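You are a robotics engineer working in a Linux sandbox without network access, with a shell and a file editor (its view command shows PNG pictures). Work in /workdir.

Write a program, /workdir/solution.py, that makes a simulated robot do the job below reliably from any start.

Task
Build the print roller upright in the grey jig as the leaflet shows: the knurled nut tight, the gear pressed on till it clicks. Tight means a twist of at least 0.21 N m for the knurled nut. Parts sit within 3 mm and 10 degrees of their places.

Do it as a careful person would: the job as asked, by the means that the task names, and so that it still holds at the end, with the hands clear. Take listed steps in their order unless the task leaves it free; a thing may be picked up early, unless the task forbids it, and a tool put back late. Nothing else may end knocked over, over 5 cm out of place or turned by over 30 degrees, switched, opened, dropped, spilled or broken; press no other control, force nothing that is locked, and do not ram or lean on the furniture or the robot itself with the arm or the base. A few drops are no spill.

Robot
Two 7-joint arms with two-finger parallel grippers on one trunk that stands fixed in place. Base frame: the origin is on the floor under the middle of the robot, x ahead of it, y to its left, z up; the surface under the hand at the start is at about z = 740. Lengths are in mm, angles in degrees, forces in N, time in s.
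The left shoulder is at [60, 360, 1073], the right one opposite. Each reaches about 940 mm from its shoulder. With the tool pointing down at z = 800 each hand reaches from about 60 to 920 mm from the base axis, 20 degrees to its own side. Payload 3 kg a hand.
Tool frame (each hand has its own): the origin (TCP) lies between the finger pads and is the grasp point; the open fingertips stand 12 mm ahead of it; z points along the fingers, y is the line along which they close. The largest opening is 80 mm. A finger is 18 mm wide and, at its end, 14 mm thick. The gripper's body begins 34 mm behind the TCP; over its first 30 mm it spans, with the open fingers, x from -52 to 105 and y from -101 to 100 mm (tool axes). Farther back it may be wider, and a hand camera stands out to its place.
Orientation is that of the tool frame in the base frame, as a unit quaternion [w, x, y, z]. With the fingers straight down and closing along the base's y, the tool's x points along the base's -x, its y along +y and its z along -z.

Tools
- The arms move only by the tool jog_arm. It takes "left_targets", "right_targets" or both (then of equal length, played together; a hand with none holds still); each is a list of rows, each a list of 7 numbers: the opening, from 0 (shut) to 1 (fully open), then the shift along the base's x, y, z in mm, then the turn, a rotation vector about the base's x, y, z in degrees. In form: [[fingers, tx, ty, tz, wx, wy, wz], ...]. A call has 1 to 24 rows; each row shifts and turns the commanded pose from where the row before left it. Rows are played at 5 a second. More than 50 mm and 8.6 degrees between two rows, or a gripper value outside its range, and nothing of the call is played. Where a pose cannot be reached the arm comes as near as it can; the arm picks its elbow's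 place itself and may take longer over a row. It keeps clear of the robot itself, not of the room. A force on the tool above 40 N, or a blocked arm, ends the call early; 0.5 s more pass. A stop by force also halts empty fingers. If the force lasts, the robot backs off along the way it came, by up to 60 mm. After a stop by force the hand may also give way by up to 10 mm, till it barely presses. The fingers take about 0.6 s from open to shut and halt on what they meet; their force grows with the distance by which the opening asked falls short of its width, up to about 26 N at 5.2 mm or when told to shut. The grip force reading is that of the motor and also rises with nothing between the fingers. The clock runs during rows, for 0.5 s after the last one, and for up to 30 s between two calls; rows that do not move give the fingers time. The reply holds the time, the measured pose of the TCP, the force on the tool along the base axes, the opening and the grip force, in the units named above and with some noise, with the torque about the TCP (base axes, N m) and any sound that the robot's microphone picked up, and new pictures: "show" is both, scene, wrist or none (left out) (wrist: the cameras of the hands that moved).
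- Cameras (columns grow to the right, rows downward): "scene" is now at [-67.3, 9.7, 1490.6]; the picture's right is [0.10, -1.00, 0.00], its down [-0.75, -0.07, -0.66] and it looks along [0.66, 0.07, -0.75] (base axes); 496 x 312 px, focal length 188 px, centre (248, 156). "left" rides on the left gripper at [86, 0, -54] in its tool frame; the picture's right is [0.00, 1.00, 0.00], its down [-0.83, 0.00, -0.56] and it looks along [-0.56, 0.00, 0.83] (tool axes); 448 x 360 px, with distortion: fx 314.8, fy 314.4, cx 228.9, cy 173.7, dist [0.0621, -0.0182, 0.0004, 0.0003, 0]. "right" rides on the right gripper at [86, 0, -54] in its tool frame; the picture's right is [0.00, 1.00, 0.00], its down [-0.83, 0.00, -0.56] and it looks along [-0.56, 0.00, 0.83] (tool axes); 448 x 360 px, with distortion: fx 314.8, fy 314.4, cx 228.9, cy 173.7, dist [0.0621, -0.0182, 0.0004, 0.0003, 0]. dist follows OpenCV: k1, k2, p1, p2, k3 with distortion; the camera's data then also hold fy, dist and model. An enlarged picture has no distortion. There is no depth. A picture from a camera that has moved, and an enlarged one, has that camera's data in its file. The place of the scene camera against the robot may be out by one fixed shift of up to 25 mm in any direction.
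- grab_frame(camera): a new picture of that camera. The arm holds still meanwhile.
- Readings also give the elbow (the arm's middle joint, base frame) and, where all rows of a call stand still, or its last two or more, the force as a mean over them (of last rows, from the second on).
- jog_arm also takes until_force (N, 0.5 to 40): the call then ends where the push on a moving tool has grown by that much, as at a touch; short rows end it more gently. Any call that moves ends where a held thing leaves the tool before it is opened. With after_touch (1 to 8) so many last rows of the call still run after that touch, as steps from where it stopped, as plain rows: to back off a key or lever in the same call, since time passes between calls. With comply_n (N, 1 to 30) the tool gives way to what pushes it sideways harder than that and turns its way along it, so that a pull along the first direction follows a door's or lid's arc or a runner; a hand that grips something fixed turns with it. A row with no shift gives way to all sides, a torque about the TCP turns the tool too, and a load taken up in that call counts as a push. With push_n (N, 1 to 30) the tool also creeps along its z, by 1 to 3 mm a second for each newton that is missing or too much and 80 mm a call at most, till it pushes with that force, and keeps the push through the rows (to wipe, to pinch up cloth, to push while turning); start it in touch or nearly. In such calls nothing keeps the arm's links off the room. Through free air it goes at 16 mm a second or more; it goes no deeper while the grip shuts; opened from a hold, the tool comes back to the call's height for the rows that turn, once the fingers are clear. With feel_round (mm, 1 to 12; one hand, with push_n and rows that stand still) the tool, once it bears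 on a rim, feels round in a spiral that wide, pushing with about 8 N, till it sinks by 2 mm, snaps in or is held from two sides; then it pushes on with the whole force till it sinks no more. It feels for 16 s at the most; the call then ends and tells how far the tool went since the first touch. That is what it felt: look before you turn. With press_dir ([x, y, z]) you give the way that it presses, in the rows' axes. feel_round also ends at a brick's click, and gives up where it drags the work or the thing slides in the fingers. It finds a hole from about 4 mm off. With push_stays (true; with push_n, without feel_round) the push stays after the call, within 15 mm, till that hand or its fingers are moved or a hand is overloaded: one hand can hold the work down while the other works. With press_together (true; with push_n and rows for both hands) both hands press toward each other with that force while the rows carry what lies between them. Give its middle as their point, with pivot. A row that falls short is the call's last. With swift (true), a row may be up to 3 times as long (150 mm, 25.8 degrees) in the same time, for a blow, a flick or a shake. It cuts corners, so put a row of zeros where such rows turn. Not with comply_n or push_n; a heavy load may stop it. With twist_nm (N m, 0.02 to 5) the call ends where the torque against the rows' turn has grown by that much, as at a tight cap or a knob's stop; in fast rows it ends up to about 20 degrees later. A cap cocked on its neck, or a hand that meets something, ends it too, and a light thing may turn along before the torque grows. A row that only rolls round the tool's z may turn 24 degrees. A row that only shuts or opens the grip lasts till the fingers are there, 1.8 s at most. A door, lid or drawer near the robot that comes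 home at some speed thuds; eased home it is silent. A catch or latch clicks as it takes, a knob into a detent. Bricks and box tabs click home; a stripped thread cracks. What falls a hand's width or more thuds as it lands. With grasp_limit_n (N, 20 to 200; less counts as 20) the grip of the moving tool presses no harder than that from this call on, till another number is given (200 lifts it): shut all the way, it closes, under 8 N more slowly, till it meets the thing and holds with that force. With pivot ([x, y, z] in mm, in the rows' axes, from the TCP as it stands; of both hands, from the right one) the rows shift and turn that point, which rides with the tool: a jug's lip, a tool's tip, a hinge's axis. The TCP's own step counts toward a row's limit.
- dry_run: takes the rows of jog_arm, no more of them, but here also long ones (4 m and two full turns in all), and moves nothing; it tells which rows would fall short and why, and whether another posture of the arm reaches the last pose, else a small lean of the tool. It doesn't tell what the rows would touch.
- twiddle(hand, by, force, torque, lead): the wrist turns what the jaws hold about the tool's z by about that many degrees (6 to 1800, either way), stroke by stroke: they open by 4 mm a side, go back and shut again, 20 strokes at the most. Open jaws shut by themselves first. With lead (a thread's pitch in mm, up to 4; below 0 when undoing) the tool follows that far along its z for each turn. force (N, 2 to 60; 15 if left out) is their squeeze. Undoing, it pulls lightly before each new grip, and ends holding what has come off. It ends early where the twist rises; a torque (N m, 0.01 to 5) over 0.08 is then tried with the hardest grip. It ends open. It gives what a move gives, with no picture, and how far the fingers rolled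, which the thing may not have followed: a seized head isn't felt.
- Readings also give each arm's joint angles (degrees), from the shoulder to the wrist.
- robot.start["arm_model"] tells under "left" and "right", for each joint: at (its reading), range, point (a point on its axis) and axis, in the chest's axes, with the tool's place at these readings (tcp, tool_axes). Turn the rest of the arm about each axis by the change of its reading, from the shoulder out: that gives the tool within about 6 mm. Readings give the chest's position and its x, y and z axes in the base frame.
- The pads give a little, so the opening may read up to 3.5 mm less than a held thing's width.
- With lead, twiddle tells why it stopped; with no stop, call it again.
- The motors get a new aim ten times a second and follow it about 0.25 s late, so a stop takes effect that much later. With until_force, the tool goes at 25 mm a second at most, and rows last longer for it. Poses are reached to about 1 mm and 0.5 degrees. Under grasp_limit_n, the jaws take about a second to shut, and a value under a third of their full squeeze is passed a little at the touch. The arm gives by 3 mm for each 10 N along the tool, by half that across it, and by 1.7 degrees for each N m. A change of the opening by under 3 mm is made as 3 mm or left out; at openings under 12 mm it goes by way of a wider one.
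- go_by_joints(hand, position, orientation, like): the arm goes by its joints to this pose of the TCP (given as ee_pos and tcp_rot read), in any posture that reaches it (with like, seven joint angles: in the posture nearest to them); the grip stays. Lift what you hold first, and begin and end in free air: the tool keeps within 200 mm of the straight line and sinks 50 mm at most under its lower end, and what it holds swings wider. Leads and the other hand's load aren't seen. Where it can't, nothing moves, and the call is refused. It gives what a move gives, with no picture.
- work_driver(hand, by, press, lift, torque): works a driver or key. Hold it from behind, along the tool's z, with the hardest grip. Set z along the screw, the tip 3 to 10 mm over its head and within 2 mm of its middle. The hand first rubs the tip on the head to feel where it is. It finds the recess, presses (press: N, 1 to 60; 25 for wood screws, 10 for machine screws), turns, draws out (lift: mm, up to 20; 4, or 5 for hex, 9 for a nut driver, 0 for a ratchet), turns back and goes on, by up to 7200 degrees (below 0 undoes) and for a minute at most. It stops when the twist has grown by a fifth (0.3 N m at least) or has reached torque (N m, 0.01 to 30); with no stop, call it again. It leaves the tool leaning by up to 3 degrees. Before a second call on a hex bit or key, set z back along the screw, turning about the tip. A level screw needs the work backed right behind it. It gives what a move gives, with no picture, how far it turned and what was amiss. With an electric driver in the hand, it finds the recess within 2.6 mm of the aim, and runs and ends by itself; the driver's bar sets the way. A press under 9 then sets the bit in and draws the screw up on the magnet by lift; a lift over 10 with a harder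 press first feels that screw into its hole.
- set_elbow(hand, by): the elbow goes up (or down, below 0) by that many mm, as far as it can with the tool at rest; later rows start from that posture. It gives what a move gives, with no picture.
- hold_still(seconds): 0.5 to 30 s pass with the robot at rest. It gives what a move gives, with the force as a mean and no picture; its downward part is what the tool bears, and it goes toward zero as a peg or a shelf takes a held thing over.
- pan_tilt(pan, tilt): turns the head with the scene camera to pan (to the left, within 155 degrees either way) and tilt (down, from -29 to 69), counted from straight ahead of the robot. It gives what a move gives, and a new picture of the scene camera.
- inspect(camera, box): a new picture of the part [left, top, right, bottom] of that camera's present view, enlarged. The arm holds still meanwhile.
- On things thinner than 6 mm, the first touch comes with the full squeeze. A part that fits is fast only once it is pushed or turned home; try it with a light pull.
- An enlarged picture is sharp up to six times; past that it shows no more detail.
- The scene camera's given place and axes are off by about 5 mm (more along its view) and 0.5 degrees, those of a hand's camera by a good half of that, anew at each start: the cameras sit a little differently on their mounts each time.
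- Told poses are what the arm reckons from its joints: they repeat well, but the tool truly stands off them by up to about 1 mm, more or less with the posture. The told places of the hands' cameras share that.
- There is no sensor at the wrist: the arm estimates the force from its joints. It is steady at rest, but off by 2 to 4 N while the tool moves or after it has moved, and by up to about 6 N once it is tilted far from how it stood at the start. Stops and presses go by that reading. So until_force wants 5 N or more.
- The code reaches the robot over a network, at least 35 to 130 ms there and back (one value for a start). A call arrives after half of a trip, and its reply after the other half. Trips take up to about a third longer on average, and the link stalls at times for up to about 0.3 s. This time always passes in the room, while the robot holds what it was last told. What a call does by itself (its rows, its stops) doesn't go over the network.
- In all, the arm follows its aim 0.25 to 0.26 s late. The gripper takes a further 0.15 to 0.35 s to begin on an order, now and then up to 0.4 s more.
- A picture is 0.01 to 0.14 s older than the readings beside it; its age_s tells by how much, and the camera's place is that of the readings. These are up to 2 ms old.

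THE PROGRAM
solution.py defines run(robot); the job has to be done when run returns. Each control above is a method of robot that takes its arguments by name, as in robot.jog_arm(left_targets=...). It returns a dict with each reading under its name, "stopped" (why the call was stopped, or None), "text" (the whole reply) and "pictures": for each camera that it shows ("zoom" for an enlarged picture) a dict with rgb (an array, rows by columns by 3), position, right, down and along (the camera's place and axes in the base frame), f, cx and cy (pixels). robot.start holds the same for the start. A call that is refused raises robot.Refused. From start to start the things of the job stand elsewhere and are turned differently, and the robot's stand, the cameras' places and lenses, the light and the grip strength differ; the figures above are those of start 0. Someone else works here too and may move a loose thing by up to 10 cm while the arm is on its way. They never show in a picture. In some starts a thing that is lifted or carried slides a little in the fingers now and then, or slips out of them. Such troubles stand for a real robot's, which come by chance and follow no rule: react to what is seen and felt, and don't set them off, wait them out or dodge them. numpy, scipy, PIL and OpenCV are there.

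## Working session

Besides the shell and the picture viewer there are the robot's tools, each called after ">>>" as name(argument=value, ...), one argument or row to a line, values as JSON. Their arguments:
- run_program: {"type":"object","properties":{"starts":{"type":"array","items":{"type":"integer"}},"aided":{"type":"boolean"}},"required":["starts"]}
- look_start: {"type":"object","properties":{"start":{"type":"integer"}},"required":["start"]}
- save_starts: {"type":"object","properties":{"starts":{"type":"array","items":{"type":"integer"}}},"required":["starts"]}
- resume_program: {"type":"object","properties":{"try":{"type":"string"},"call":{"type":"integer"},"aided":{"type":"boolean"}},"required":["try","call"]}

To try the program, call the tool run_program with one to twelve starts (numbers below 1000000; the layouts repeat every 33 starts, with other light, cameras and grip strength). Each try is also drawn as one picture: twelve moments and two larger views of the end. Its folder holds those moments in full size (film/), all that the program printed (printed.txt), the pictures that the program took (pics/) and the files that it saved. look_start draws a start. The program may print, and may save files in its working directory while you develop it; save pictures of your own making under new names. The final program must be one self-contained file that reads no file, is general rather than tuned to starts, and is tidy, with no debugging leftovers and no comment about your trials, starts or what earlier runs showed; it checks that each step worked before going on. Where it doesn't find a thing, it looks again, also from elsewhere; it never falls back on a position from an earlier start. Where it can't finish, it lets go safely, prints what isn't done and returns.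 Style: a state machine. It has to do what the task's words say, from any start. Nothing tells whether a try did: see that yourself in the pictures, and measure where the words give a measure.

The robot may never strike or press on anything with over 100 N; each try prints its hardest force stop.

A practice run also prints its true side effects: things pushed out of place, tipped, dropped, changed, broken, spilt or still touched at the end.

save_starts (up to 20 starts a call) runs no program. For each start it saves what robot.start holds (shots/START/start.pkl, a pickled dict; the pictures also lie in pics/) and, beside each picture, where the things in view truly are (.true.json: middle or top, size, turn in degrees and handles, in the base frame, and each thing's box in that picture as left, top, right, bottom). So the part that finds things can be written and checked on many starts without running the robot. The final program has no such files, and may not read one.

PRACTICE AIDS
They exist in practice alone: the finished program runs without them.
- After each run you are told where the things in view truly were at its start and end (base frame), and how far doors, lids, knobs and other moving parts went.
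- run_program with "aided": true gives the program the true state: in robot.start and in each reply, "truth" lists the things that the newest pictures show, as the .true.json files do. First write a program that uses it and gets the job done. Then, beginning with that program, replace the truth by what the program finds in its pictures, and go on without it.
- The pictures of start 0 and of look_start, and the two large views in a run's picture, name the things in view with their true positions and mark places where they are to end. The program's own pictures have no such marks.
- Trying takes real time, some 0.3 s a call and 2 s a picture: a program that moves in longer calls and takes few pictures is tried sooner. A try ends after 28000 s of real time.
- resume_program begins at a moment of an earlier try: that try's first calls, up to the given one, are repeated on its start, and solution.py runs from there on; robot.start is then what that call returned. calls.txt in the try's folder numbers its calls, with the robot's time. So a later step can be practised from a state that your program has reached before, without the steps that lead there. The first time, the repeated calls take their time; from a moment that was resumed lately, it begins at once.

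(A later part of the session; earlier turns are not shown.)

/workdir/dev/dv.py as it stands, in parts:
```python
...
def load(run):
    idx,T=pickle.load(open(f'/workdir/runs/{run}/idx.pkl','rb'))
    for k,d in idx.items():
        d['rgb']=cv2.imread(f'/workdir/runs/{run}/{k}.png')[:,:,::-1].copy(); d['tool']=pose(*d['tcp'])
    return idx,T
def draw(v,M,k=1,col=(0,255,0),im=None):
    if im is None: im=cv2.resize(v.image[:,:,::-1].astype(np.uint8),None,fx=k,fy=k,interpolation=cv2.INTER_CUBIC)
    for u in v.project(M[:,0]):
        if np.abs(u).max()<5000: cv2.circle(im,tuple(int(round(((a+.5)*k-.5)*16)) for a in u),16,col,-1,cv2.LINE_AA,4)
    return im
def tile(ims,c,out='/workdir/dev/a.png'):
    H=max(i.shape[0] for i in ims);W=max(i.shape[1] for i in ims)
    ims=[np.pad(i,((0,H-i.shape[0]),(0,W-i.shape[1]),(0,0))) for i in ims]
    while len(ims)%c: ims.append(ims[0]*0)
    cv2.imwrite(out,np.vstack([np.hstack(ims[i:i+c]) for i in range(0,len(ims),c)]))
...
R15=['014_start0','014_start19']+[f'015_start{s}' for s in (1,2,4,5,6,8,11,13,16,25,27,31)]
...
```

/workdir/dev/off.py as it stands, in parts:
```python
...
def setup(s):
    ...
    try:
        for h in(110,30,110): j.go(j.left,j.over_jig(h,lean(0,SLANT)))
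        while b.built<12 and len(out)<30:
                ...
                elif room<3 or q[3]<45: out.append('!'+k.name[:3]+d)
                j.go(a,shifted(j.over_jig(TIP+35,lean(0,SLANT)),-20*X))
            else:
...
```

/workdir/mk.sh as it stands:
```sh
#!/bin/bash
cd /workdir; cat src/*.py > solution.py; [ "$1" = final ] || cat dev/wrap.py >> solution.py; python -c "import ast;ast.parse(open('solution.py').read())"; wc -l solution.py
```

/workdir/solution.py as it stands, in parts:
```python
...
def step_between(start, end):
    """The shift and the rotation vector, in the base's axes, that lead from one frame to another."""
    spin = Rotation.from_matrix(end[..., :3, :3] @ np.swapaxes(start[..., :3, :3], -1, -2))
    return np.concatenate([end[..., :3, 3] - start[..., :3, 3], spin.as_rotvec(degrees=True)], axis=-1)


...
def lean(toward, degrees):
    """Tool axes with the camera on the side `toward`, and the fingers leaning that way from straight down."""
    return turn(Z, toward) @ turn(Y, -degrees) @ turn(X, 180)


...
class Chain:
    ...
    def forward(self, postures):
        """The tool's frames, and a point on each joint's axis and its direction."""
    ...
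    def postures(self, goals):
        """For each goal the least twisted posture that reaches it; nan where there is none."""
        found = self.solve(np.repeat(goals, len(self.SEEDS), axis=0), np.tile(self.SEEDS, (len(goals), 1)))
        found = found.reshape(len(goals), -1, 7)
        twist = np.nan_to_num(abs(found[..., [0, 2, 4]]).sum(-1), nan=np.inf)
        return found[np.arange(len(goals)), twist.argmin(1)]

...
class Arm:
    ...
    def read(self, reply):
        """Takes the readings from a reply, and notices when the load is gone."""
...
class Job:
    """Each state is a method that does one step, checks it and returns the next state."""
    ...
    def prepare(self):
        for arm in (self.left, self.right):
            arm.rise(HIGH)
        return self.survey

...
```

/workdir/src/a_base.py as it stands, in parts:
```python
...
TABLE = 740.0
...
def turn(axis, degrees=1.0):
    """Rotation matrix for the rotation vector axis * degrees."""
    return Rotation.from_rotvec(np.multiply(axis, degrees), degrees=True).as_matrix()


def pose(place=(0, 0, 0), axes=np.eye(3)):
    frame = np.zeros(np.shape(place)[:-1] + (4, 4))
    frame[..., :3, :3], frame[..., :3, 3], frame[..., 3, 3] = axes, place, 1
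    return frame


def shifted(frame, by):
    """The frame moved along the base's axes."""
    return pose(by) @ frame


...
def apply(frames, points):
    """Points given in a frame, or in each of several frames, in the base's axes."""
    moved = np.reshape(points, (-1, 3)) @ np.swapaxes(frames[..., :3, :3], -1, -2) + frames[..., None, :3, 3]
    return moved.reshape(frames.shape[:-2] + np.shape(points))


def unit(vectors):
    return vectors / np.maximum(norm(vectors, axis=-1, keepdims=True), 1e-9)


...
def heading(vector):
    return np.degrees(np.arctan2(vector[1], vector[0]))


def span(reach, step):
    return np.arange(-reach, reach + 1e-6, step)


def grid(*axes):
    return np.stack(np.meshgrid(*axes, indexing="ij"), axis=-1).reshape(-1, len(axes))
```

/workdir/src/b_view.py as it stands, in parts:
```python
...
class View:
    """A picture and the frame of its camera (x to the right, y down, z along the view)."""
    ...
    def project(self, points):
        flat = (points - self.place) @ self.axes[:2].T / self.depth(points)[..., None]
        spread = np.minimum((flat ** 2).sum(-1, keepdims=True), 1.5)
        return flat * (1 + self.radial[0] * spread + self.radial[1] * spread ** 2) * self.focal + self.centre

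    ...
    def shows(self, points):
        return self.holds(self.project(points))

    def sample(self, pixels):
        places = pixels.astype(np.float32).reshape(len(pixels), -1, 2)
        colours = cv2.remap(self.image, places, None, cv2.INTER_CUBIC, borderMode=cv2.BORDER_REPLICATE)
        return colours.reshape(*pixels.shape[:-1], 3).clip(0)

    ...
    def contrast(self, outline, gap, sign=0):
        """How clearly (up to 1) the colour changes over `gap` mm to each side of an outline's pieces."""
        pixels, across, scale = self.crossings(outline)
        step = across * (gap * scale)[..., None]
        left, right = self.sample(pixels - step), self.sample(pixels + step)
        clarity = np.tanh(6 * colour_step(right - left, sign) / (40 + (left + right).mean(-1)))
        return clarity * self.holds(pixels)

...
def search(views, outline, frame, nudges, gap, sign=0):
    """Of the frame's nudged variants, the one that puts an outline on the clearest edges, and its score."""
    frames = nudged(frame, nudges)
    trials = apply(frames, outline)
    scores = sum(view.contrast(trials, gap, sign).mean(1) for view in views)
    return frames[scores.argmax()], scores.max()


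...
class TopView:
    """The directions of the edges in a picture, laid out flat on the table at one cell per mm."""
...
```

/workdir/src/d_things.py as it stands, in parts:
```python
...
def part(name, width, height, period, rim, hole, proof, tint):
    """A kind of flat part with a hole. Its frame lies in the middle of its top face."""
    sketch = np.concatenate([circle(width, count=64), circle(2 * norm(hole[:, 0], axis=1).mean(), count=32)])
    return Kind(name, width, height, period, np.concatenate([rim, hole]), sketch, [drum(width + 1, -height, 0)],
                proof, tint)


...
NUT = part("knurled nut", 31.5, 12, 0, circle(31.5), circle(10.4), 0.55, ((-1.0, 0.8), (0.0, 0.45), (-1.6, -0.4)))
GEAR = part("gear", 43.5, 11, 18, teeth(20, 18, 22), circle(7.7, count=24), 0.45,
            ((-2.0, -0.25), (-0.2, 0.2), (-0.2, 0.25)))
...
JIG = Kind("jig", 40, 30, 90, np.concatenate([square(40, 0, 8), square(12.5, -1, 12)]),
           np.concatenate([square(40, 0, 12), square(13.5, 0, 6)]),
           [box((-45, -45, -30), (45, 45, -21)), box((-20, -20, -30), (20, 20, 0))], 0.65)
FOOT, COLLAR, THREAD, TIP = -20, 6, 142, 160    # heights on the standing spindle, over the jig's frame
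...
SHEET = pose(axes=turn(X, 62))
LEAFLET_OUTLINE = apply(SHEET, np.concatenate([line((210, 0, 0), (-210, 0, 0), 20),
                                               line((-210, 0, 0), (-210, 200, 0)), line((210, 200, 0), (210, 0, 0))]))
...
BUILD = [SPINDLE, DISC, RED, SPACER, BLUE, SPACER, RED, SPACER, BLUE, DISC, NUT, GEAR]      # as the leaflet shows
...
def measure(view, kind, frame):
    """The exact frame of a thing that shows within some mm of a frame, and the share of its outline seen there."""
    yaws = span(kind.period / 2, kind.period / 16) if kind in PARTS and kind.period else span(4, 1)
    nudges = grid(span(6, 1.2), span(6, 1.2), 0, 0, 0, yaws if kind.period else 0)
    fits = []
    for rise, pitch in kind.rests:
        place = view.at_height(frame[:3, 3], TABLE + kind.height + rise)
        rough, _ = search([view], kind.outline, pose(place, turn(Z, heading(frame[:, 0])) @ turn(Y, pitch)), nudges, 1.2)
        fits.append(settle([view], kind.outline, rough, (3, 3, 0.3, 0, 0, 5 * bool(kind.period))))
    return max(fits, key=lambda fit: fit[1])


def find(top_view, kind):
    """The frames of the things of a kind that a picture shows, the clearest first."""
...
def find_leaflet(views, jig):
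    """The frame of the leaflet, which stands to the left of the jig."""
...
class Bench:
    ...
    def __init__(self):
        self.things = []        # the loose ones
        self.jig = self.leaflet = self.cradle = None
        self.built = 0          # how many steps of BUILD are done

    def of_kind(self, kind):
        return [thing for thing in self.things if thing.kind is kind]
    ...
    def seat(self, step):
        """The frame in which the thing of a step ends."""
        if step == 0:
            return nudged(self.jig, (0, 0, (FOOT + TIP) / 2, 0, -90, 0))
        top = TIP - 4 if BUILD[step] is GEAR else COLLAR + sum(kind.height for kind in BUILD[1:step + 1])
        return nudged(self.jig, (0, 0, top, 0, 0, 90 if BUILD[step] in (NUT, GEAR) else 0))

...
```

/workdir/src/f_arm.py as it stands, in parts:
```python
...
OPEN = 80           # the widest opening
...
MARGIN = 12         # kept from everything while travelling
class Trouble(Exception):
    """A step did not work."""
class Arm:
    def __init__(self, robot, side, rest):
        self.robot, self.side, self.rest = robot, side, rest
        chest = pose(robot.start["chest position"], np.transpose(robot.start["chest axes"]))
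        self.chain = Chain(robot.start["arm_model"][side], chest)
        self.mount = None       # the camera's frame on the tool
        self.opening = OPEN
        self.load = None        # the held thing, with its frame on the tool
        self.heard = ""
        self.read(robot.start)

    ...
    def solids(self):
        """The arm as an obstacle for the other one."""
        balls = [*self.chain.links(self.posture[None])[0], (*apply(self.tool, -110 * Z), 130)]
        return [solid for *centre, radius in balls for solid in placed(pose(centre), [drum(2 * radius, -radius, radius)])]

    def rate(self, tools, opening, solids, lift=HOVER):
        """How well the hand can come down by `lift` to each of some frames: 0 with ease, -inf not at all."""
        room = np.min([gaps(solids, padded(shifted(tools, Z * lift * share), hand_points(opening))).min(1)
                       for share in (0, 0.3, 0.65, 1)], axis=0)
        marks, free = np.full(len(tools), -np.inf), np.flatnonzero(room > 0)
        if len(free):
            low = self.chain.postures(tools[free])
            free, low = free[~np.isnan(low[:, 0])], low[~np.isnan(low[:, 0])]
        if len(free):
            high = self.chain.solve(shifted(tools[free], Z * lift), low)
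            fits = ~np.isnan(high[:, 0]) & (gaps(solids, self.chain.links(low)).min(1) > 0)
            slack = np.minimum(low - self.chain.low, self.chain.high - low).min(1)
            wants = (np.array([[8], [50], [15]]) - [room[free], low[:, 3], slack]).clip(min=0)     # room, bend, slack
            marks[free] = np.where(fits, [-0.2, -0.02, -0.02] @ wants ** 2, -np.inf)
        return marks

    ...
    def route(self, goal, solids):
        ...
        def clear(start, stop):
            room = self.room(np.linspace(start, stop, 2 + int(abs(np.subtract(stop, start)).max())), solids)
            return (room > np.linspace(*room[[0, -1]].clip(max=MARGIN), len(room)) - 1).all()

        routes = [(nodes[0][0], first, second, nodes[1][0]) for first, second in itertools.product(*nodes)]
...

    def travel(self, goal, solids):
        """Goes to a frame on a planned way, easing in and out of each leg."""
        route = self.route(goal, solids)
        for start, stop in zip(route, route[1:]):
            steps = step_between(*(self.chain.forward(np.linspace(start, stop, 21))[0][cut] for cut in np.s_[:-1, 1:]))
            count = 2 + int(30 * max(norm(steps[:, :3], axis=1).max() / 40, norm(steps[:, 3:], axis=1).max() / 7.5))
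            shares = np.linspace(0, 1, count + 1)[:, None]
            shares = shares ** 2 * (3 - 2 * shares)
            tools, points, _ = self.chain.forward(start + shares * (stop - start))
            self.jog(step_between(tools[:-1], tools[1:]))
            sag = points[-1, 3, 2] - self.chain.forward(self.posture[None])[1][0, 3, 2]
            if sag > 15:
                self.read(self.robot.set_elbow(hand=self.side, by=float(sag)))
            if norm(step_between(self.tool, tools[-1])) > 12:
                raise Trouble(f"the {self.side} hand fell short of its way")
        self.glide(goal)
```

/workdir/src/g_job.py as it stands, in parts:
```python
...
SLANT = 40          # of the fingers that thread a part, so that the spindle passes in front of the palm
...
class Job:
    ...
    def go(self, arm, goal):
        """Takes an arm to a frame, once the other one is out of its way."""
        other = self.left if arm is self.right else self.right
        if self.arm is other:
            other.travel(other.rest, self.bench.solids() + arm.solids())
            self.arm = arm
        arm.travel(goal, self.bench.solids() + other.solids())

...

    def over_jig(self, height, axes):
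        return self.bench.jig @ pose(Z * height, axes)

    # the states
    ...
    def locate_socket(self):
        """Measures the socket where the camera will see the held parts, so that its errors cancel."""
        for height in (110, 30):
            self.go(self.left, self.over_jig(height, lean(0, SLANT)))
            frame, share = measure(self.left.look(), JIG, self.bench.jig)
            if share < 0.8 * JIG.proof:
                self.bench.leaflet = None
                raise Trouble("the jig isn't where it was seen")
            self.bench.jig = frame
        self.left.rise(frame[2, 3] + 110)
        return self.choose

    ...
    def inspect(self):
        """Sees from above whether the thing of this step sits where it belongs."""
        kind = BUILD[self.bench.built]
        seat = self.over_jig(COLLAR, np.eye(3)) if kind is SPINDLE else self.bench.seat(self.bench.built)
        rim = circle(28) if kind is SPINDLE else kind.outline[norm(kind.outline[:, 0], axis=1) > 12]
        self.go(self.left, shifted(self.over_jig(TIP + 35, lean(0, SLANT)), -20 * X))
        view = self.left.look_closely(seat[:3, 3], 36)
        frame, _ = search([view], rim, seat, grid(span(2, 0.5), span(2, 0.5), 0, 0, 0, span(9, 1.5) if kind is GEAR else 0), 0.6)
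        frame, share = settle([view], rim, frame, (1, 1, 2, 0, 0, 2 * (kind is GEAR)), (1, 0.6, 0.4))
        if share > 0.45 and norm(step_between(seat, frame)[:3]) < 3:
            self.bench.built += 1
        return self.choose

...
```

```bash
cd /workdir/dev; ls ../runs/027_start4/pics | head -40; cat >> dv.py <<'E'
def views(run):
    V=pickle.load(open(f'/workdir/runs/{run}/views.pkl','rb')); out=[]
    fs=[f for f in sorted(glob.glob(f'/workdir/runs/{run}/pics/*.png')) if not os.path.basename(f).startswith('000')]
    assert len(fs)==len(V),(len(fs),len(V))
    for f,(n,p,cam,truth) in zip(fs,V):
        p=dict(p,rgb=cv2.imread(f)[:,:,::-1].copy()); v=View(p,cam); v.n=n; v.truth=truth; v.pic=p; v.file=f; out.append(v)
    return out
E
cat > t2.py <<'E'
from dv import *
V=views('027_start4')
for v in V[:14]: print(v.n,v.place,[f[:3,3] for f in find(TopView(v),JIG)], measure(v,JIG,pose((715,185,770)))[1], v.shows(apply(pose((715,185,770)),JIG.outline[:,0])).mean())
tile([draw(v,apply(pose((715,185,770)),JIG.outline)) for v in V[:6]],3)
print(find_leaflet(V[:6],pose((715,185,770))))
E
python t2.py
```

```text
000_left.json
000_left.png
000_right.json
000_right.png
000_scene.json
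000_scene.png
010_left.json
010_left.png
015_left.json
015_left.png
020_left.json
020_left.png
029_left.json
029_left.png
036_left.json
036_left.png
041_left.json
041_left.png
047_left.json
047_left.png
052_left.json
052_left.png
057_left.json
057_left.png
063_left.json
063_left.png
070_left.json
070_left.png
076_left.json
076_left.png
081_left.json
081_left.png
086_left.json
086_left.png
091_left.json
091_left.png
097_left.json
097_left.png
103_left.json
103_left.png
8 [ 401.19  316.22 1161.  ] [] 0.0 0.0
12 [ 401.66   -2.39 1161.19] [] 0.0 0.0
16 [ 622.93   -2.06 1161.12] [array([712.73, 184.09, 773.35]), array([712.78, 184.18, 773.14]), array([712.78, 184.19, 773.12])] 1.0 1.0
23 [ 841.34    3.1  1160.69] [array([714.08, 184.65, 770.17])] 0.9545454545454546 0.85
28 [ 839.4   303.52 1161.26] [array([717.52, 185.49, 778.78]), array([717.52, 185.49, 778.78]), array([717.49, 185.46, 778.68])] 0.8055555555555556 1.0
32 [ 619.09  322.82 1161.13] [array([715.13, 184.63, 773.66]), array([715.13, 184.63, 773.66]), array([715.13, 184.63, 773.65])] 0.9875 1.0
37 [ 507.48  432.05 1161.35] [] 0.0 0.0
41 [ 328.86  416.31 1161.99] [] 0.0 0.0
45 [ 328.31  156.98 1160.95] [] 0.0 0.0
50 [ 327.97 -133.42 1161.31] [] 0.0 0.0
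55 [ 507.14 -148.68 1161.33] [] 0.0 0.0
60 [ 728.9  -146.43 1160.22] [] 0.0 0.0
64 [ 898.79  152.8  1161.13] [array([717.25, 183.25, 775.54]), array([717.3 , 183.24, 775.64]), array([717.33, 183.24, 775.7 ])] 0.8125 1.0
68 [ 678.95  163.53 1161.94] [array([714.61, 184.25, 775.59]), array([714.61, 184.24, 775.6 ]), array([714.62, 184.24, 775.56])] 0.6875 1.0
[[  1.    -0.02   0.   665.  ]
 [  0.02   1.     0.   361.  ]
 [  0.     0.     1.   740.  ]
 [  0.     0.     0.     1.  ]]
```

```bash
cd /workdir/dev; cat > t2.py <<'E'
from dv import *
V=views('027_start4')
def fl(views, jig):
    frame = pose((jig[0, 3], jig[1, 3] + 220, TABLE)); o=[]
    for nudges, gap in ((grid(span(240, 10), span(120, 10), 0, 0, 0, span(12, 3)), 8),
                        (grid(span(12, 2), span(12, 2), 0, 0, 0, span(3, 0.6)), 2.5)):
        frame, score = search(views, LEAFLET_OUTLINE, frame, nudges, gap, sign=1); o+=[frame[:3,3],round(heading(frame[:,0]),1),round(float(score),2)]
    return o
for d in range(0,10,2): print(fl(V[:6],pose((715+d,184.6+d,770))))
L=pose((665,361,740),turn(Z,1.2))
print([round(float(v.contrast(apply(L,LEAFLET_OUTLINE),2.5,1).mean()),2) for v in V[:14]])
tile([draw(v,apply(L,LEAFLET_OUTLINE)) for v in V[:6]],3)
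E
python t2.py
```

```text
[array([675. , 374.6, 740. ]), np.float64(9.0), 1.04, array([675. , 374.6, 740. ]), np.float64(6.6), 0.59]
[array([667. , 356.6, 740. ]), np.float64(0.0), 1.15, array([665. , 360.6, 740. ]), np.float64(1.2), 1.37]
[array([659. , 358.6, 740. ]), np.float64(0.0), 1.17, array([665. , 360.6, 740. ]), np.float64(1.2), 1.37]
[array([661. , 360.6, 740. ]), np.float64(0.0), 1.22, array([665. , 360.6, 740. ]), np.float64(1.2), 1.37]
[array([663. , 362.6, 740. ]), np.float64(0.0), 1.14, array([665. , 360.6, 740. ]), np.float64(1.2), 1.37]
[0.31, 0.0, 0.0, 0.0, 0.49, 0.56, 0.48, 0.34, 0.06, 0.0, 0.0, 0.0, 0.14, 0.38]
```

View /workdir/dev/a.png

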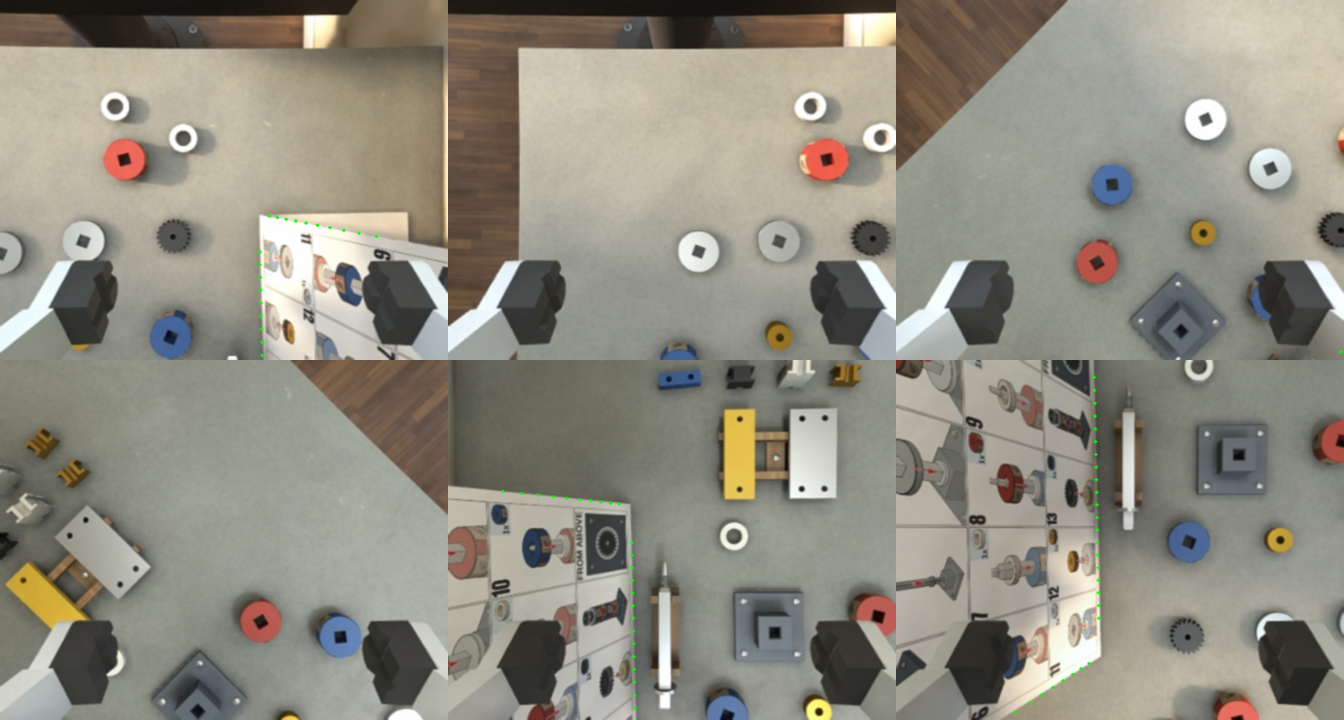

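```bash
cd /workdir/dev; ls; cat > t3.py <<'E'
from off import *
# rectify the leaflet from data runs
ims=[]
for r in R15:
    s=int(r.split('start')[1]); idx,T=load(r); j=setup(s); L=j.bench.leaflet
    P=apply(L@SHEET,grid(np.arange(300,0,-1.),np.arange(-210,210,1.),0)[:,[1,0,2]]).reshape(300,420,3)
    best=np.zeros((300,420)); im=np.zeros((300,420,3))
    for k,d in idx.items():
        if 'position' not in d: continue
        v=View(d,pose(d['position'],np.array([d['right'],d['down'],d['along']]).T))
        n=(L@SHEET)[:3,2]; ray=v.place-P; w=v.shows(P)*(unit(ray)@n)*(v.focal[0]/norm(ray,axis=-1))**2*((P-v.place)@v.axes[2]>50)
        m=w>best; im[m]=v.sample(v.project(P))[m]; best[m]=w[m]
    ims.append(im[:,:,::-1].clip(0,255).astype(np.uint8).copy()); cv2.putText(ims[-1],str(s),(380,20),0,0.7,(0,0,255),2)
tile(ims[:12],4)
E
python t3.py
```

```text
a.png
b.png
cal1.py
cal2.py
cal3.py
cal4.py
cal5.py
cal6.py
cal7.py
d1.py
d2.py
d3.py
d4.py
d5.py
d6.py
d7.py
d8.py
d9.py
dv.py
fit0.py
kin.py
leaf0.png
lib0.py
lib1.py
m0.npy
m0.png
m1.png
m2.png
mont.py
mounts.pkl
o0.txt
o1.txt
off.py
reach.py
shifts.pkl
src_old
stitch.py
t1.py
t2.py
tab.py
wrap.py
```

View /workdir/dev/a.png

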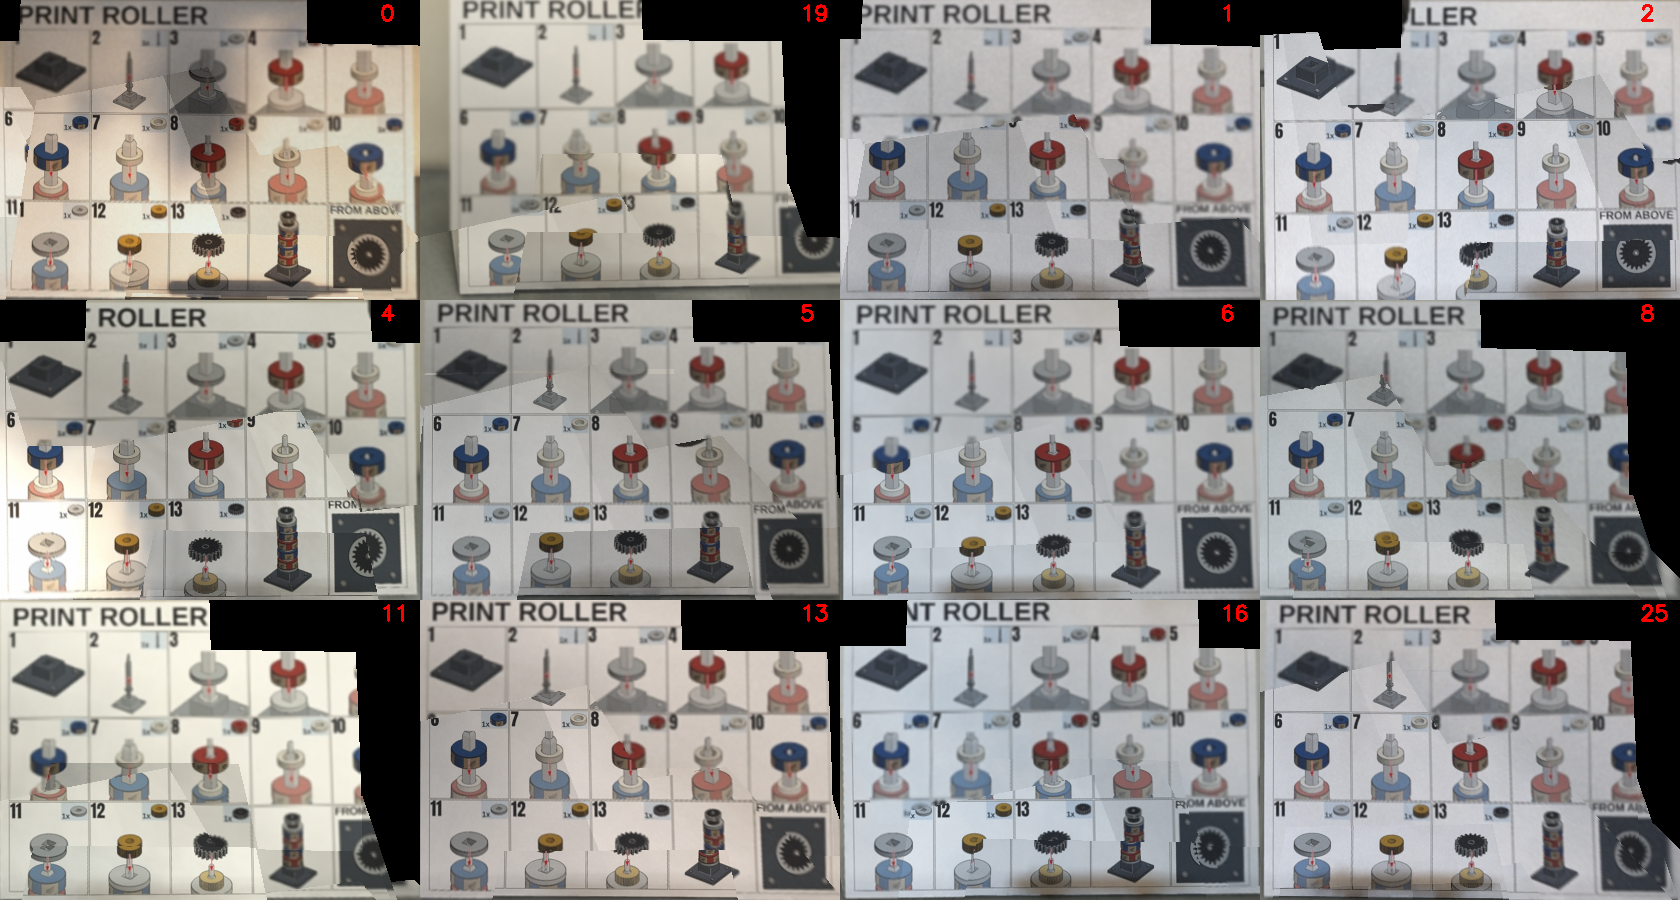

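```bash
cd /workdir; cat > dev/x1.py <<'E'

np.set_printoptions(precision=1, suppress=True, linewidth=200)
def run(robot):
    j=Job(robot); j.prepare(); a=j.left; t=[0]
    def gj(a,goal,like=None):
        q=a.chain.postures(goal[None])[0] if like is None else like
        x,y,z,w=Rotation.from_matrix(goal[:3,:3]).as_quat(); q0=a.posture
        path=a.chain.forward(np.linspace(q0,q,30))[0][:,:3,3]
        try:
            r=a.read(robot.go_by_joints(hand=a.side,position=goal[:3,3].tolist(),orientation=[w,x,y,z],like=q.tolist()))
            print(goal[:3,3],'dq',abs(q-q0).max().round(),'len',norm(np.diff(path,axis=0),axis=1).sum().round(),'minz',path[:,2].min().round(),'dt',round(r['time_s']-t[0],1),r['stopped'],'err',a.posture-q,step_between(a.tool,goal)); t[0]=r['time_s']
            print('     ',r['text'][:150].replace('\n',' | '))
        except robot.Refused as e: print(goal[:3,3],'REFUSED',e)
    gj(j.right,j.right.rest)
    gj(a,a.rest)
    for p,az,l in (((440,0,1070),180,34),((800,30,1070),45,34),((800,300,1070),0,20),((360,390,1070),135,34),((715,185,975),90,40),((715,185,960),90,40),((503,21,826),70,40),((314,167,826),60,40),((713,318,860),0,0),((715,185,900),0,90),((715,185,975),90,40),
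                   ((330,400,900),90,0),((330,400,765),90,0),((330,400,900),90,0),((560,185,830),90,0),((560,185,775),90,0),((880,165,790),90,0)):
        gj(a,pose(p,lean(az,l)))
E
cat src/*.py dev/x1.py > solution.py
```

```text
(no output)
```

>>> run_program(
  starts=[4],
  aided=true,
)

```text
start 4: the program ran to its end; ended at 49 s after 21 calls; force stops 1, the hardest at 40 N; side effects: none; picture: runs/028_start4/film.png
truly, at the start (base frame, mm): square spindle middle [713.0, 320.0, 769.0], turned 0.0 degrees; bearer disc middle [489.0, 127.0, 744.0], turned 69.0 degrees; red print ring middle [384.0, 183.0, 750.0], turned -166.0 degrees; white spacer middle [314.0, 168.0, 744.0], turned 158.0 degrees; blue print ring middle [607.0, 243.0, 750.0], turned -23.0 degrees; white spacer middle [355.0, 256.0, 744.0], turned -36.0 degrees; red print ring middle [733.0, 55.0, 750.0], turned -104.0 degrees; white spacer middle [833.0, 230.0, 744.0], turned 29.0 degrees; blue print ring middle [649.0, -2.0, 750.0], turned -39.0 degrees; bearer disc middle [503.0, 23.0, 744.0], turned -111.0 degrees; knurled nut middle [610.0, 125.0, 746.0], turned 102.0 degrees; black drive gear middle [484.0, 243.0, 745.0], turned 110.0 degrees; leaflet middle [664.0, 457.0, 873.0], turned 1.0 degrees
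truly, at the end (base frame, mm): square spindle middle [713.0, 320.0, 769.0], turned 0.0 degrees; bearer disc middle [489.0, 127.0, 744.0], turned 69.0 degrees; red print ring middle [384.0, 183.0, 750.0], turned -166.0 degrees; white spacer middle [314.0, 168.0, 744.0], turned 158.0 degrees; blue print ring middle [607.0, 243.0, 750.0], turned -23.0 degrees; white spacer middle [355.0, 256.0, 744.0], turned -36.0 degrees; red print ring middle [733.0, 55.0, 750.0], turned -104.0 degrees; white spacer middle [833.0, 230.0, 744.0], turned 29.0 degrees; blue print ring middle [649.0, -2.0, 750.0], turned -39.0 degrees; bearer disc middle [503.0, 23.0, 744.0], turned -111.0 degrees; knurled nut middle [610.0, 125.0, 746.0], turned 102.0 degrees; black drive gear middle [484.0, 243.0, 745.0], turned 110.0 degrees; leaflet middle [655.0, 470.0, 873.0], turned 1.0 degrees; yellow delivery plate middle [937.0, 225.0, 758.0], turned 0.0 degrees; feed table middle [937.0, 133.0, 757.0], turned 0.0 degrees
282] | left_contact_force: [-0.3, 0.7, -2.0] | left_wrist_torque: [0.
[314. 167. 826.] dq 47.0 len 239.0 minz 825.0 dt 2.2 None err [ 1.3 -0.1 -1.5  0.1 -0.2 -0.4 -0.2] [-0.3 -0.5  0.2  0.1 -0.   0.2]
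      time_s: 29.6 | left_ee_pos: [314.3, 167.5, 825.8] | left_tcp_rot: [-0.17, 0.815, 0.469, 0.296] | left_contact_force: [-0.1, 0.5, -1.9] | left_wrist_torque: [0
[713. 318. 860.] dq 155.0 len 456.0 minz 826.0 dt 5.2 None err [-1.6 -0.1  1.8  0.3 -1.6 -0.3  0.9] [ 0.1  0.2  0.1 -0.   0.2  0.2]
      time_s: 34.8 | left_ee_pos: [712.9, 317.8, 859.9] | left_tcp_rot: [0.0, 1.0, -0.002, 0.002] | left_contact_force: [0.3, 0.2, 0.2] | left_wrist_torque: [0.02, 
[715. 185. 900.] dq 173.0 len 244.0 minz 838.0 dt 4.8 None err [-1.6 -0.4  1.8  0.1 -0.   0.1 -1. ] [ 0.4  0.3 -0.1 -0.1 -0.2 -0.2]
      time_s: 39.6 | left_ee_pos: [714.6, 184.7, 900.1] | left_tcp_rot: [-0.002, 0.708, 0.001, 0.706] | left_contact_force: [-2.6, 2.0, -3.3] | left_wrist_torque: [
[715. 185. 975.] dq 117.0 len 206.0 minz 900.0 dt 3.6 None err [-0.4 -0.   0.6  0.1 -0.3 -0.1 -0.1] [-0.1 -0.2  0.   0.1 -0.1  0.2]
      time_s: 43.2 | left_ee_pos: [715.1, 185.2, 975.0] | left_tcp_rot: [-0.241, 0.666, 0.663, 0.241] | left_contact_force: [0.1, 0.9, -3.9] | left_wrist_torque: [0
[330. 400. 900.] REFUSED NaN is not a number from -1000 to 1000
[330. 400. 765.] dq 92.0 len 593.0 minz 761.0 dt 2.4 stopped (left hand): the force on the tool passed its limit at 40 N (the readings are from after the stop); the commanded pose is now the measured one err [ 14.1  12.7  11.1 -48.4   7.2  47.8   3.2] [-289.4   11.8  -63.3  -32.3   -0.1    6.9]
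      time_s: 45.6 | left_ee_pos: [619.4, 388.2, 828.3] | left_tcp_rot: [-0.197, 0.72, 0.636, 0.196] | left_contact_force: [-1.0, 0.6, -1.3] | left_wrist_torque: [0
[330. 400. 900.] REFUSED NaN is not a number from -1000 to 1000
[560. 185. 830.] dq 45.0 len 212.0 minz 822.0 dt 1.9 None err [-0.1  0.1  0.2 -0.  -0.7 -0.   0.6] [ 0.1  0.2  0.2 -0.2  0.1 -0. ]
      time_s: 47.5 | left_ee_pos: [559.9, 184.8, 829.8] | left_tcp_rot: [-0.001, 0.707, 0.707, 0.002] | left_contact_force: [-1.2, 0.2, -0.6] | left_wrist_torque: [
[560. 185. 775.] dq 8.0 len 55.0 minz 775.0 dt 1.1 None err [-1.7 -0.   1.4 -0.1 -2.6  0.1  1.9] [-0.3  0.2 -0.3 -0.2 -0.   0.2]
      time_s: 48.6 | left_ee_pos: [560.3, 184.8, 775.3] | left_tcp_rot: [-0.001, 0.708, 0.706, 0.001] | left_contact_force: [-0.9, 0.1, -1.0] | left_wrist_torque: [
[880. 165. 790.] REFUSED NaN is not a number from -1000 to 1000
```

```bash
cd /workdir; grep -v "time_s" runs/028_start4/printed.txt | cut -c1-200; cd dev; cat > t1.py <<'E'
from off import *
j=setup(4); c=j.left.chain
q0,q1=c.postures(np.array([pose((715,185,975),lean(90,40)),pose((330,400,765),lean(90,0))]))
print(q0-q1, np.array([ 14.1,12.7,11.1,-48.4,7.2,47.8,3.2])/(q0-q1))
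E
python t1.py
```

```text
[ 400. -430. 1100.] dq 46.0 len 399.0 minz 1070.0 dt 4.7 None err [ 0.4 -0.1 -0.3  0.  -0.3 -0.2  0. ] [ 0.   0.4 -0.3  0.1  0.1 -0.2]
[ 400.  280. 1100.] dq 78.0 len 71.0 minz 1070.0 dt 2.6 None err [ 0.8 -0.  -0.7  0.1 -0.5 -0.1  0.3] [ 0.  -0.3  0.3  0.   0.2  0.2]
[ 440.    0. 1070.] dq 114.0 len 292.0 minz 1070.0 dt 3.5 None err [ 1.5 -0.2 -1.5 -0.   0.  -0.  -0.3] [ 0.1  0.5 -0.2 -0.   0.3  0.3]
[ 800.   30. 1070.] dq 134.0 len 367.0 minz 1048.0 dt 3.9 None err [-0.8  0.6  1.9 -1.1 -1.4  1.   0.1] [ 0.   0.4  0.  -0.2 -0.2 -0.1]
[ 800.  300. 1070.] dq 75.0 len 275.0 minz 1064.0 dt 2.6 None err [-1.9  0.1  2.2  0.  -1.3 -0.1  1.1] [-0.2  0.   0.   0.   0.1 -0.2]
[ 360.  390. 1070.] dq 138.0 len 451.0 minz 1070.0 dt 4.0 None err [-1.  -0.3  0.9  0.2  0.4 -0.3 -0.2] [ 0.8  0.2  0.  -0.   0.2 -0.2]
[715. 185. 975.] dq 68.0 len 443.0 minz 975.0 dt 2.9 None err [-0.3  0.1  0.6 -0.1 -0.3  0.1  0.2] [ 0.   0.5  0.1 -0.   0.  -0.1]
[715. 185. 960.] dq 1.0 len 15.0 minz 960.0 dt 0.8 None err [-0.5  0.   0.7  0.1 -0.4  0.2  0.3] [ 0.5  0.2 -0.3 -0.   0.  -0.1]
[503.  21. 826.] dq 31.0 len 305.0 minz 826.0 dt 2.4 None err [-0.9  0.1  1.  -0.1 -0.7  0.4  0.4] [-0.2 -0.4  0.1 -0.2  0.1  0.1]
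[314. 167. 826.] dq 47.0 len 239.0 minz 825.0 dt 2.2 None err [ 1.3 -0.1 -1.5  0.1 -0.2 -0.4 -0.2] [-0.3 -0.5  0.2  0.1 -0.   0.2]
[713. 318. 860.] dq 155.0 len 456.0 minz 826.0 dt 5.2 None err [-1.6 -0.1  1.8  0.3 -1.6 -0.3  0.9] [ 0.1  0.2  0.1 -0.   0.2  0.2]
[715. 185. 900.] dq 173.0 len 244.0 minz 838.0 dt 4.8 None err [-1.6 -0.4  1.8  0.1 -0.   0.1 -1. ] [ 0.4  0.3 -0.1 -0.1 -0.2 -0.2]
[715. 185. 975.] dq 117.0 len 206.0 minz 900.0 dt 3.6 None err [-0.4 -0.   0.6  0.1 -0.3 -0.1 -0.1] [-0.1 -0.2  0.   0.1 -0.1  0.2]
[330. 400. 900.] REFUSED NaN is not a number from -1000 to 1000
[330. 400. 765.] dq 92.0 len 593.0 minz 761.0 dt 2.4 stopped (left hand): the force on the tool passed its limit at 40 N (the readings are from after the stop); the commanded pose is now the measured 
[330. 400. 900.] REFUSED NaN is not a number from -1000 to 1000
[560. 185. 830.] dq 45.0 len 212.0 minz 822.0 dt 1.9 None err [-0.1  0.1  0.2 -0.  -0.7 -0.   0.6] [ 0.1  0.2  0.2 -0.2  0.1 -0. ]
[560. 185. 775.] dq 8.0 len 55.0 minz 775.0 dt 1.1 None err [-1.7 -0.   1.4 -0.1 -2.6  0.1  1.9] [-0.3  0.2 -0.3 -0.2 -0.   0.2]
[880. 165. 790.] REFUSED NaN is not a number from -1000 to 1000
[ 25.58  24.33  21.69 -92.02  15.79  90.45   4.75] [0.55 0.52 0.51 0.53 0.46 0.53 0.67]
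```

```bash
cd /workdir; python - <<'E'
import re
def sub(f,a,b):
    s=open(f).read(); assert s.count(a)==1,(f,a,s.count(a)); open(f,'w').write(s.replace(a,b))
f='src/f_arm.py'
s=open(f).read()
s=s[:s.index("    def travel(self")]+'''    def travel(self, goal, solids):
        """Goes to a frame on a planned way."""
        route = self.route(goal, solids)[1:]
        for posture, tool in zip(route, self.chain.forward(route)[0]):
            *xyz, w = Rotation.from_matrix(tool[:3, :3]).as_quat()
            reply = self.read(self.robot.go_by_joints(hand=self.side, position=tool[:3, 3].tolist(),
                                                      orientation=[w, *xyz], like=posture.tolist()))
            if reply["stopped"] or norm(step_between(self.tool, tool)) > 8:
                raise Trouble(f"the {self.side} arm didn't get to its goal: {reply['stopped']}")
'''
open(f,'w').write(s)
sub(f,'''            room = self.room(np.linspace(start, stop, 2 + int(abs(np.subtract(stop, start)).max())), solids)
            return (room > np.linspace(*room[[0, -1]].clip(max=MARGIN), len(room)) - 1).all()
''','''            postures = np.linspace(start, stop, 2 + int(abs(np.subtract(stop, start)).max()))
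            room, places = self.room(postures, solids), self.chain.forward(postures)[0][:, :3, 3]
            swing = norm(places - np.linspace(places[0], places[-1], len(places)), axis=1).max()
            dip = places[[0, -1], 2].min() - places[:, 2].min()
            return swing < 180 and dip < 40 and (room > np.linspace(*room[[0, -1]].clip(max=MARGIN), len(room)) - 1).all()
''')
sub(f,'''            wants = (np.array([[8], [50], [15]]) - [room[free], low[:, 3], slack]).clip(min=0)     # room, bend, slack
            marks[free] = np.where(fits, [-0.2, -0.02, -0.02] @ wants ** 2, -np.inf)
''','''            elbow, wrist = low[:, 3], np.minimum(low[:, 5], high[:, 5]).clip(0)
            wants = (np.array([[8], [50], [20], [15]]) - [room[free], elbow, wrist, slack]).clip(0)
            marks[free] = np.where(fits, [-0.2, -0.02, -0.02, -0.02] @ wants ** 2, -np.inf)
''')
f='src/d_things.py'
sub(f,'''    frame = pose((jig[0, 3], jig[1, 3] + 220, TABLE))
    for nudges, gap in ((grid(span(240, 10), span(120, 10), 0, 0, 0, span(12, 3)), 8),
                        (grid(span(12, 2), span(12, 2), 0, 0, 0, span(3, 0.6)), 2.5)):
        frame, score = search(views, LEAFLET_OUTLINE, frame, nudges, gap, sign=1)
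    return frame if score > 0.6 else None
''','''    fits = []
    for yaw in span(12, 3):
        frame = pose((jig[0, 3], jig[1, 3] + 220, TABLE), turn(Z, yaw))
        frame, _ = search(views, LEAFLET_OUTLINE, frame, grid(span(240, 8), span(120, 8), 0, 0, 0, 0), 8, sign=1)
        nudges = grid(span(16, 2), span(16, 2), 0, 0, 0, span(3, 0.6))
        fits.append(search(views, LEAFLET_OUTLINE, frame, nudges, 2.5, sign=1))
    frame, score = max(fits, key=lambda fit: fit[1])
    return frame if score > 0.6 else None
''')
sub(f,'''        self.built = 0          # how many steps of BUILD are done
''','''        self.built = 0          # how many steps of BUILD are done
        self.toward = 90        # the way the fingers point at the roller, which has to be square to it
''')
sub(f,"90 if BUILD[step] in (NUT, GEAR) else 0))","90 if BUILD[step] in (NUT, GEAR) else self.toward))")
f='src/g_job.py'
sub(f,'''    def over_jig(self, height, axes):
        return self.bench.jig @ pose(Z * height, axes)
''','''    def over_jig(self, height, back=0):
        """The tool's frame over the jig, slanted as it is to thread a part."""
        return self.bench.jig @ pose(Z * height, turn(Z, self.bench.toward)) @ pose(-X * back, lean(0, SLANT))
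''')
sub(f,'''        for height in (110, 30):
            self.go(self.left, self.over_jig(height, lean(0, SLANT)))
''','''        sides = (90, -90, 0)
        tools = np.array([self.bench.jig @ pose(30 * Z, lean(toward, SLANT)) for toward in sides])
        self.bench.toward = sides[self.left.rate(tools, OPEN, self.bench.solids(), lift=TIP + 20).argmax()]
        for height in (110, 30):
            self.go(self.left, self.over_jig(height))
''')
sub(f,"shifted(self.over_jig(TIP + 35, lean(0, SLANT)), -20 * X)","self.over_jig(TIP + 35, back=20)")
f='dev/off.py'
sub(f,"j.over_jig(h,lean(0,SLANT))","j.over_jig(h)")
sub(f,"shifted(j.over_jig(TIP+35,lean(0,SLANT)),-20*X)","j.over_jig(TIP+35,20)")
E
cat > dev/sub.py <<'E'
def sub(f,a,b):
    s=open(f).read(); assert s.count(a)==1,(f,a,s.count(a)); open(f,'w').write(s.replace(a,b))
E
./mk.sh
```

```text
1148 solution.py
```

>>> run_program(
  starts=[4,24],
  aided=true,
)

```text
start 4: the program ran to its end; ended at 288 s after 200 calls; force stops 0; side effects: pr spindle is still touched; picture: runs/029_start4/film.png
truly, at the start (base frame, mm): square spindle middle [713.0, 320.0, 769.0], turned 0.0 degrees; bearer disc middle [489.0, 127.0, 744.0], turned 69.0 degrees; red print ring middle [384.0, 183.0, 750.0], turned -166.0 degrees; white spacer middle [314.0, 168.0, 744.0], turned 158.0 degrees; blue print ring middle [607.0, 243.0, 750.0], turned -23.0 degrees; white spacer middle [355.0, 256.0, 744.0], turned -36.0 degrees; red print ring middle [733.0, 55.0, 750.0], turned -104.0 degrees; white spacer middle [833.0, 230.0, 744.0], turned 29.0 degrees; blue print ring middle [649.0, -2.0, 750.0], turned -39.0 degrees; bearer disc middle [503.0, 23.0, 744.0], turned -111.0 degrees; knurled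 nut middle [610.0, 125.0, 746.0], turned 102.0 degrees; black drive gear middle [484.0, 243.0, 745.0], turned 110.0 degrees; leaflet middle [664.0, 457.0, 873.0], turned 1.0 degrees
truly, at the end (base frame, mm): square spindle middle [647.0, 84.0, 883.0], turned 0.0 degrees; red print ring middle [384.0, 183.0, 750.0], turned -166.0 degrees; white spacer middle [314.0, 168.0, 744.0], turned 158.0 degrees; white spacer middle [355.0, 256.0, 744.0], turned -36.0 degrees; red print ring middle [733.0, 55.0, 750.0], turned -104.0 degrees; white spacer middle [551.0, -104.0, 744.0], turned 28.0 degrees; blue print ring middle [649.0, -2.0, 750.0], turned -39.0 degrees; bearer disc middle [503.0, 23.0, 744.0], turned -111.0 degrees; black drive gear middle [484.0, 243.0, 745.0], turned 110.0 degrees; feed table middle [937.0, 133.0, 757.0], turned 0.0 degrees; yellow delivery plate middle [937.0, 225.0, 758.0], turned 0.0 degrees; leaflet middle [664.0, 457.0, 873.0], turned 1.0 degrees; low bronze bearing middle [1037.0, 90.0, 749.0], turned -3.0 degrees; tall white bearing middle [1037.0, 156.0, 759.0], turned -1.0 degrees; black pressure block middle [1037.0, 222.0, 750.0], turned 1.0 degrees
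mount: the spindle doesn't go on
mount: the spindle doesn't sit well in the fingers
mount: the spindle doesn't sit well in the fingers
mount: the spindle doesn't sit well in the fingers
mount: the spindle doesn't sit well in the fingers
mount: the spindle doesn't sit well in the fingers
mount: the spindle doesn't sit well in the fingers
mount: the spindle doesn't sit well in the fingers
mount: the spindle doesn't sit well in the fingers
mount: the spindle doesn't sit well in the fingers
mount: the spindle doesn't sit well in the fingers
mount: the spindle doesn't sit well in the fingers
mount: the spindle doesn't sit well in the fingers
mount: the spindle doesn't sit well in the fingers
mount: the spindle doesn't sit well in the fingers
mount: the spindle doesn't sit well in the fingers
mount: the spindle doesn't sit well in the fingers
mount: the spindle doesn't sit well in the fingers
mount: the spindle doesn't sit well in the fingers
mount: the spindle doesn't sit well in the fingers
mount: the spindle doesn't sit well in the fingers
mount: the spindle doesn't sit well in the fingers
mount: the spindle doesn't sit well in the fingers
mount: the spindle doesn't sit well in the fingers
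mount: the spindle doesn't sit well in the fingers
give_up: it found no way there; nothing moved
Not done: spindle, bearer disc, red ring, white spacer, blue ring, white spacer, red ring, white spacer, blue ring, bearer disc, knurled nut, gear

start 24: the program crashed; ended at 115 s after 50 calls; force stops 0; side effects: none; picture: runs/029_start24/film.png
truly, at the start (base frame, mm): square spindle middle [763.0, 420.0, 769.0], turned 0.0 degrees; bearer disc middle [485.0, 225.0, 744.0], turned 166.0 degrees; red print ring middle [396.0, 75.0, 750.0], turned -168.0 degrees; white spacer middle [330.0, 216.0, 744.0], turned 84.0 degrees; blue print ring middle [508.0, 360.0, 750.0], turned -2.0 degrees; white spacer middle [671.0, 348.0, 744.0], turned 158.0 degrees; red print ring middle [669.0, 137.0, 750.0], turned -91.0 degrees; white spacer middle [843.0, 195.0, 744.0], turned -19.0 degrees; blue print ring middle [760.0, 140.0, 750.0], turned 31.0 degrees; bearer disc middle [595.0, 211.0, 744.0], turned 0.0 degrees; knurled nut middle [597.0, 299.0, 746.0], turned 92.0 degrees; black drive gear middle [386.0, 322.0, 745.0], turned 23.0 degrees; leaflet middle [793.0, 557.0, 873.0], turned -2.0 degrees
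truly, at the end (base frame, mm): square spindle middle [765.0, 285.0, 840.0], turned 0.0 degrees; bearer disc middle [485.0, 225.0, 744.0], turned 166.0 degrees; red print ring middle [396.0, 75.0, 750.0], turned -168.0 degrees; white spacer middle [330.0, 216.0, 744.0], turned 84.0 degrees; blue print ring middle [508.0, 360.0, 750.0], turned -2.0 degrees; white spacer middle [671.0, 348.0, 744.0], turned 158.0 degrees; red print ring middle [669.0, 137.0, 750.0], turned -91.0 degrees; white spacer middle [843.0, 195.0, 744.0], turned -19.0 degrees; blue print ring middle [760.0, 140.0, 750.0], turned 31.0 degrees; bearer disc middle [595.0, 211.0, 744.0], turned 0.0 degrees; knurled nut middle [597.0, 299.0, 746.0], turned 92.0 degrees; black drive gear middle [386.0, 322.0, 745.0], turned 23.0 degrees; feed table middle [987.0, 233.0, 757.0], turned 0.0 degrees; yellow delivery plate middle [987.0, 325.0, 758.0], turned 0.0 degrees; leaflet middle [793.0, 557.0, 873.0], turned -2.0 degrees; tall white bearing middle [1087.0, 256.0, 759.0], turned -1.0 degrees
Traceback (most recent call last):
  File "solution.py", line 1147, in run
    try: Job(r).run()
         ~~~~~~~~~~^^
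  File "solution.py", line 789, in run
    state = state()
  File "solution.py", line 1122, in g
    try: r=f(self,*a,**k)
           ~^^^^^^^^^^^^^
  File "solution.py", line 1054, in inspect
    view = self.left.look_closely(seat[:3, 3], 36)
  File "solution.py", line 597, in look_closely
    half = radius * view.focal[0] / view.depth(place) * view.size / view.size[1]
                                    ~~~~~~~~~~^^^^^^^
  File "solution.py", line 107, in depth
    return np.maximum((points - self.place) @ self.axes[2], 1.0)
                       ~~~~~~~^~~~~~~~~~~~
ValueError: operands could not be broadcast together with shapes (3,4) (3,)
```

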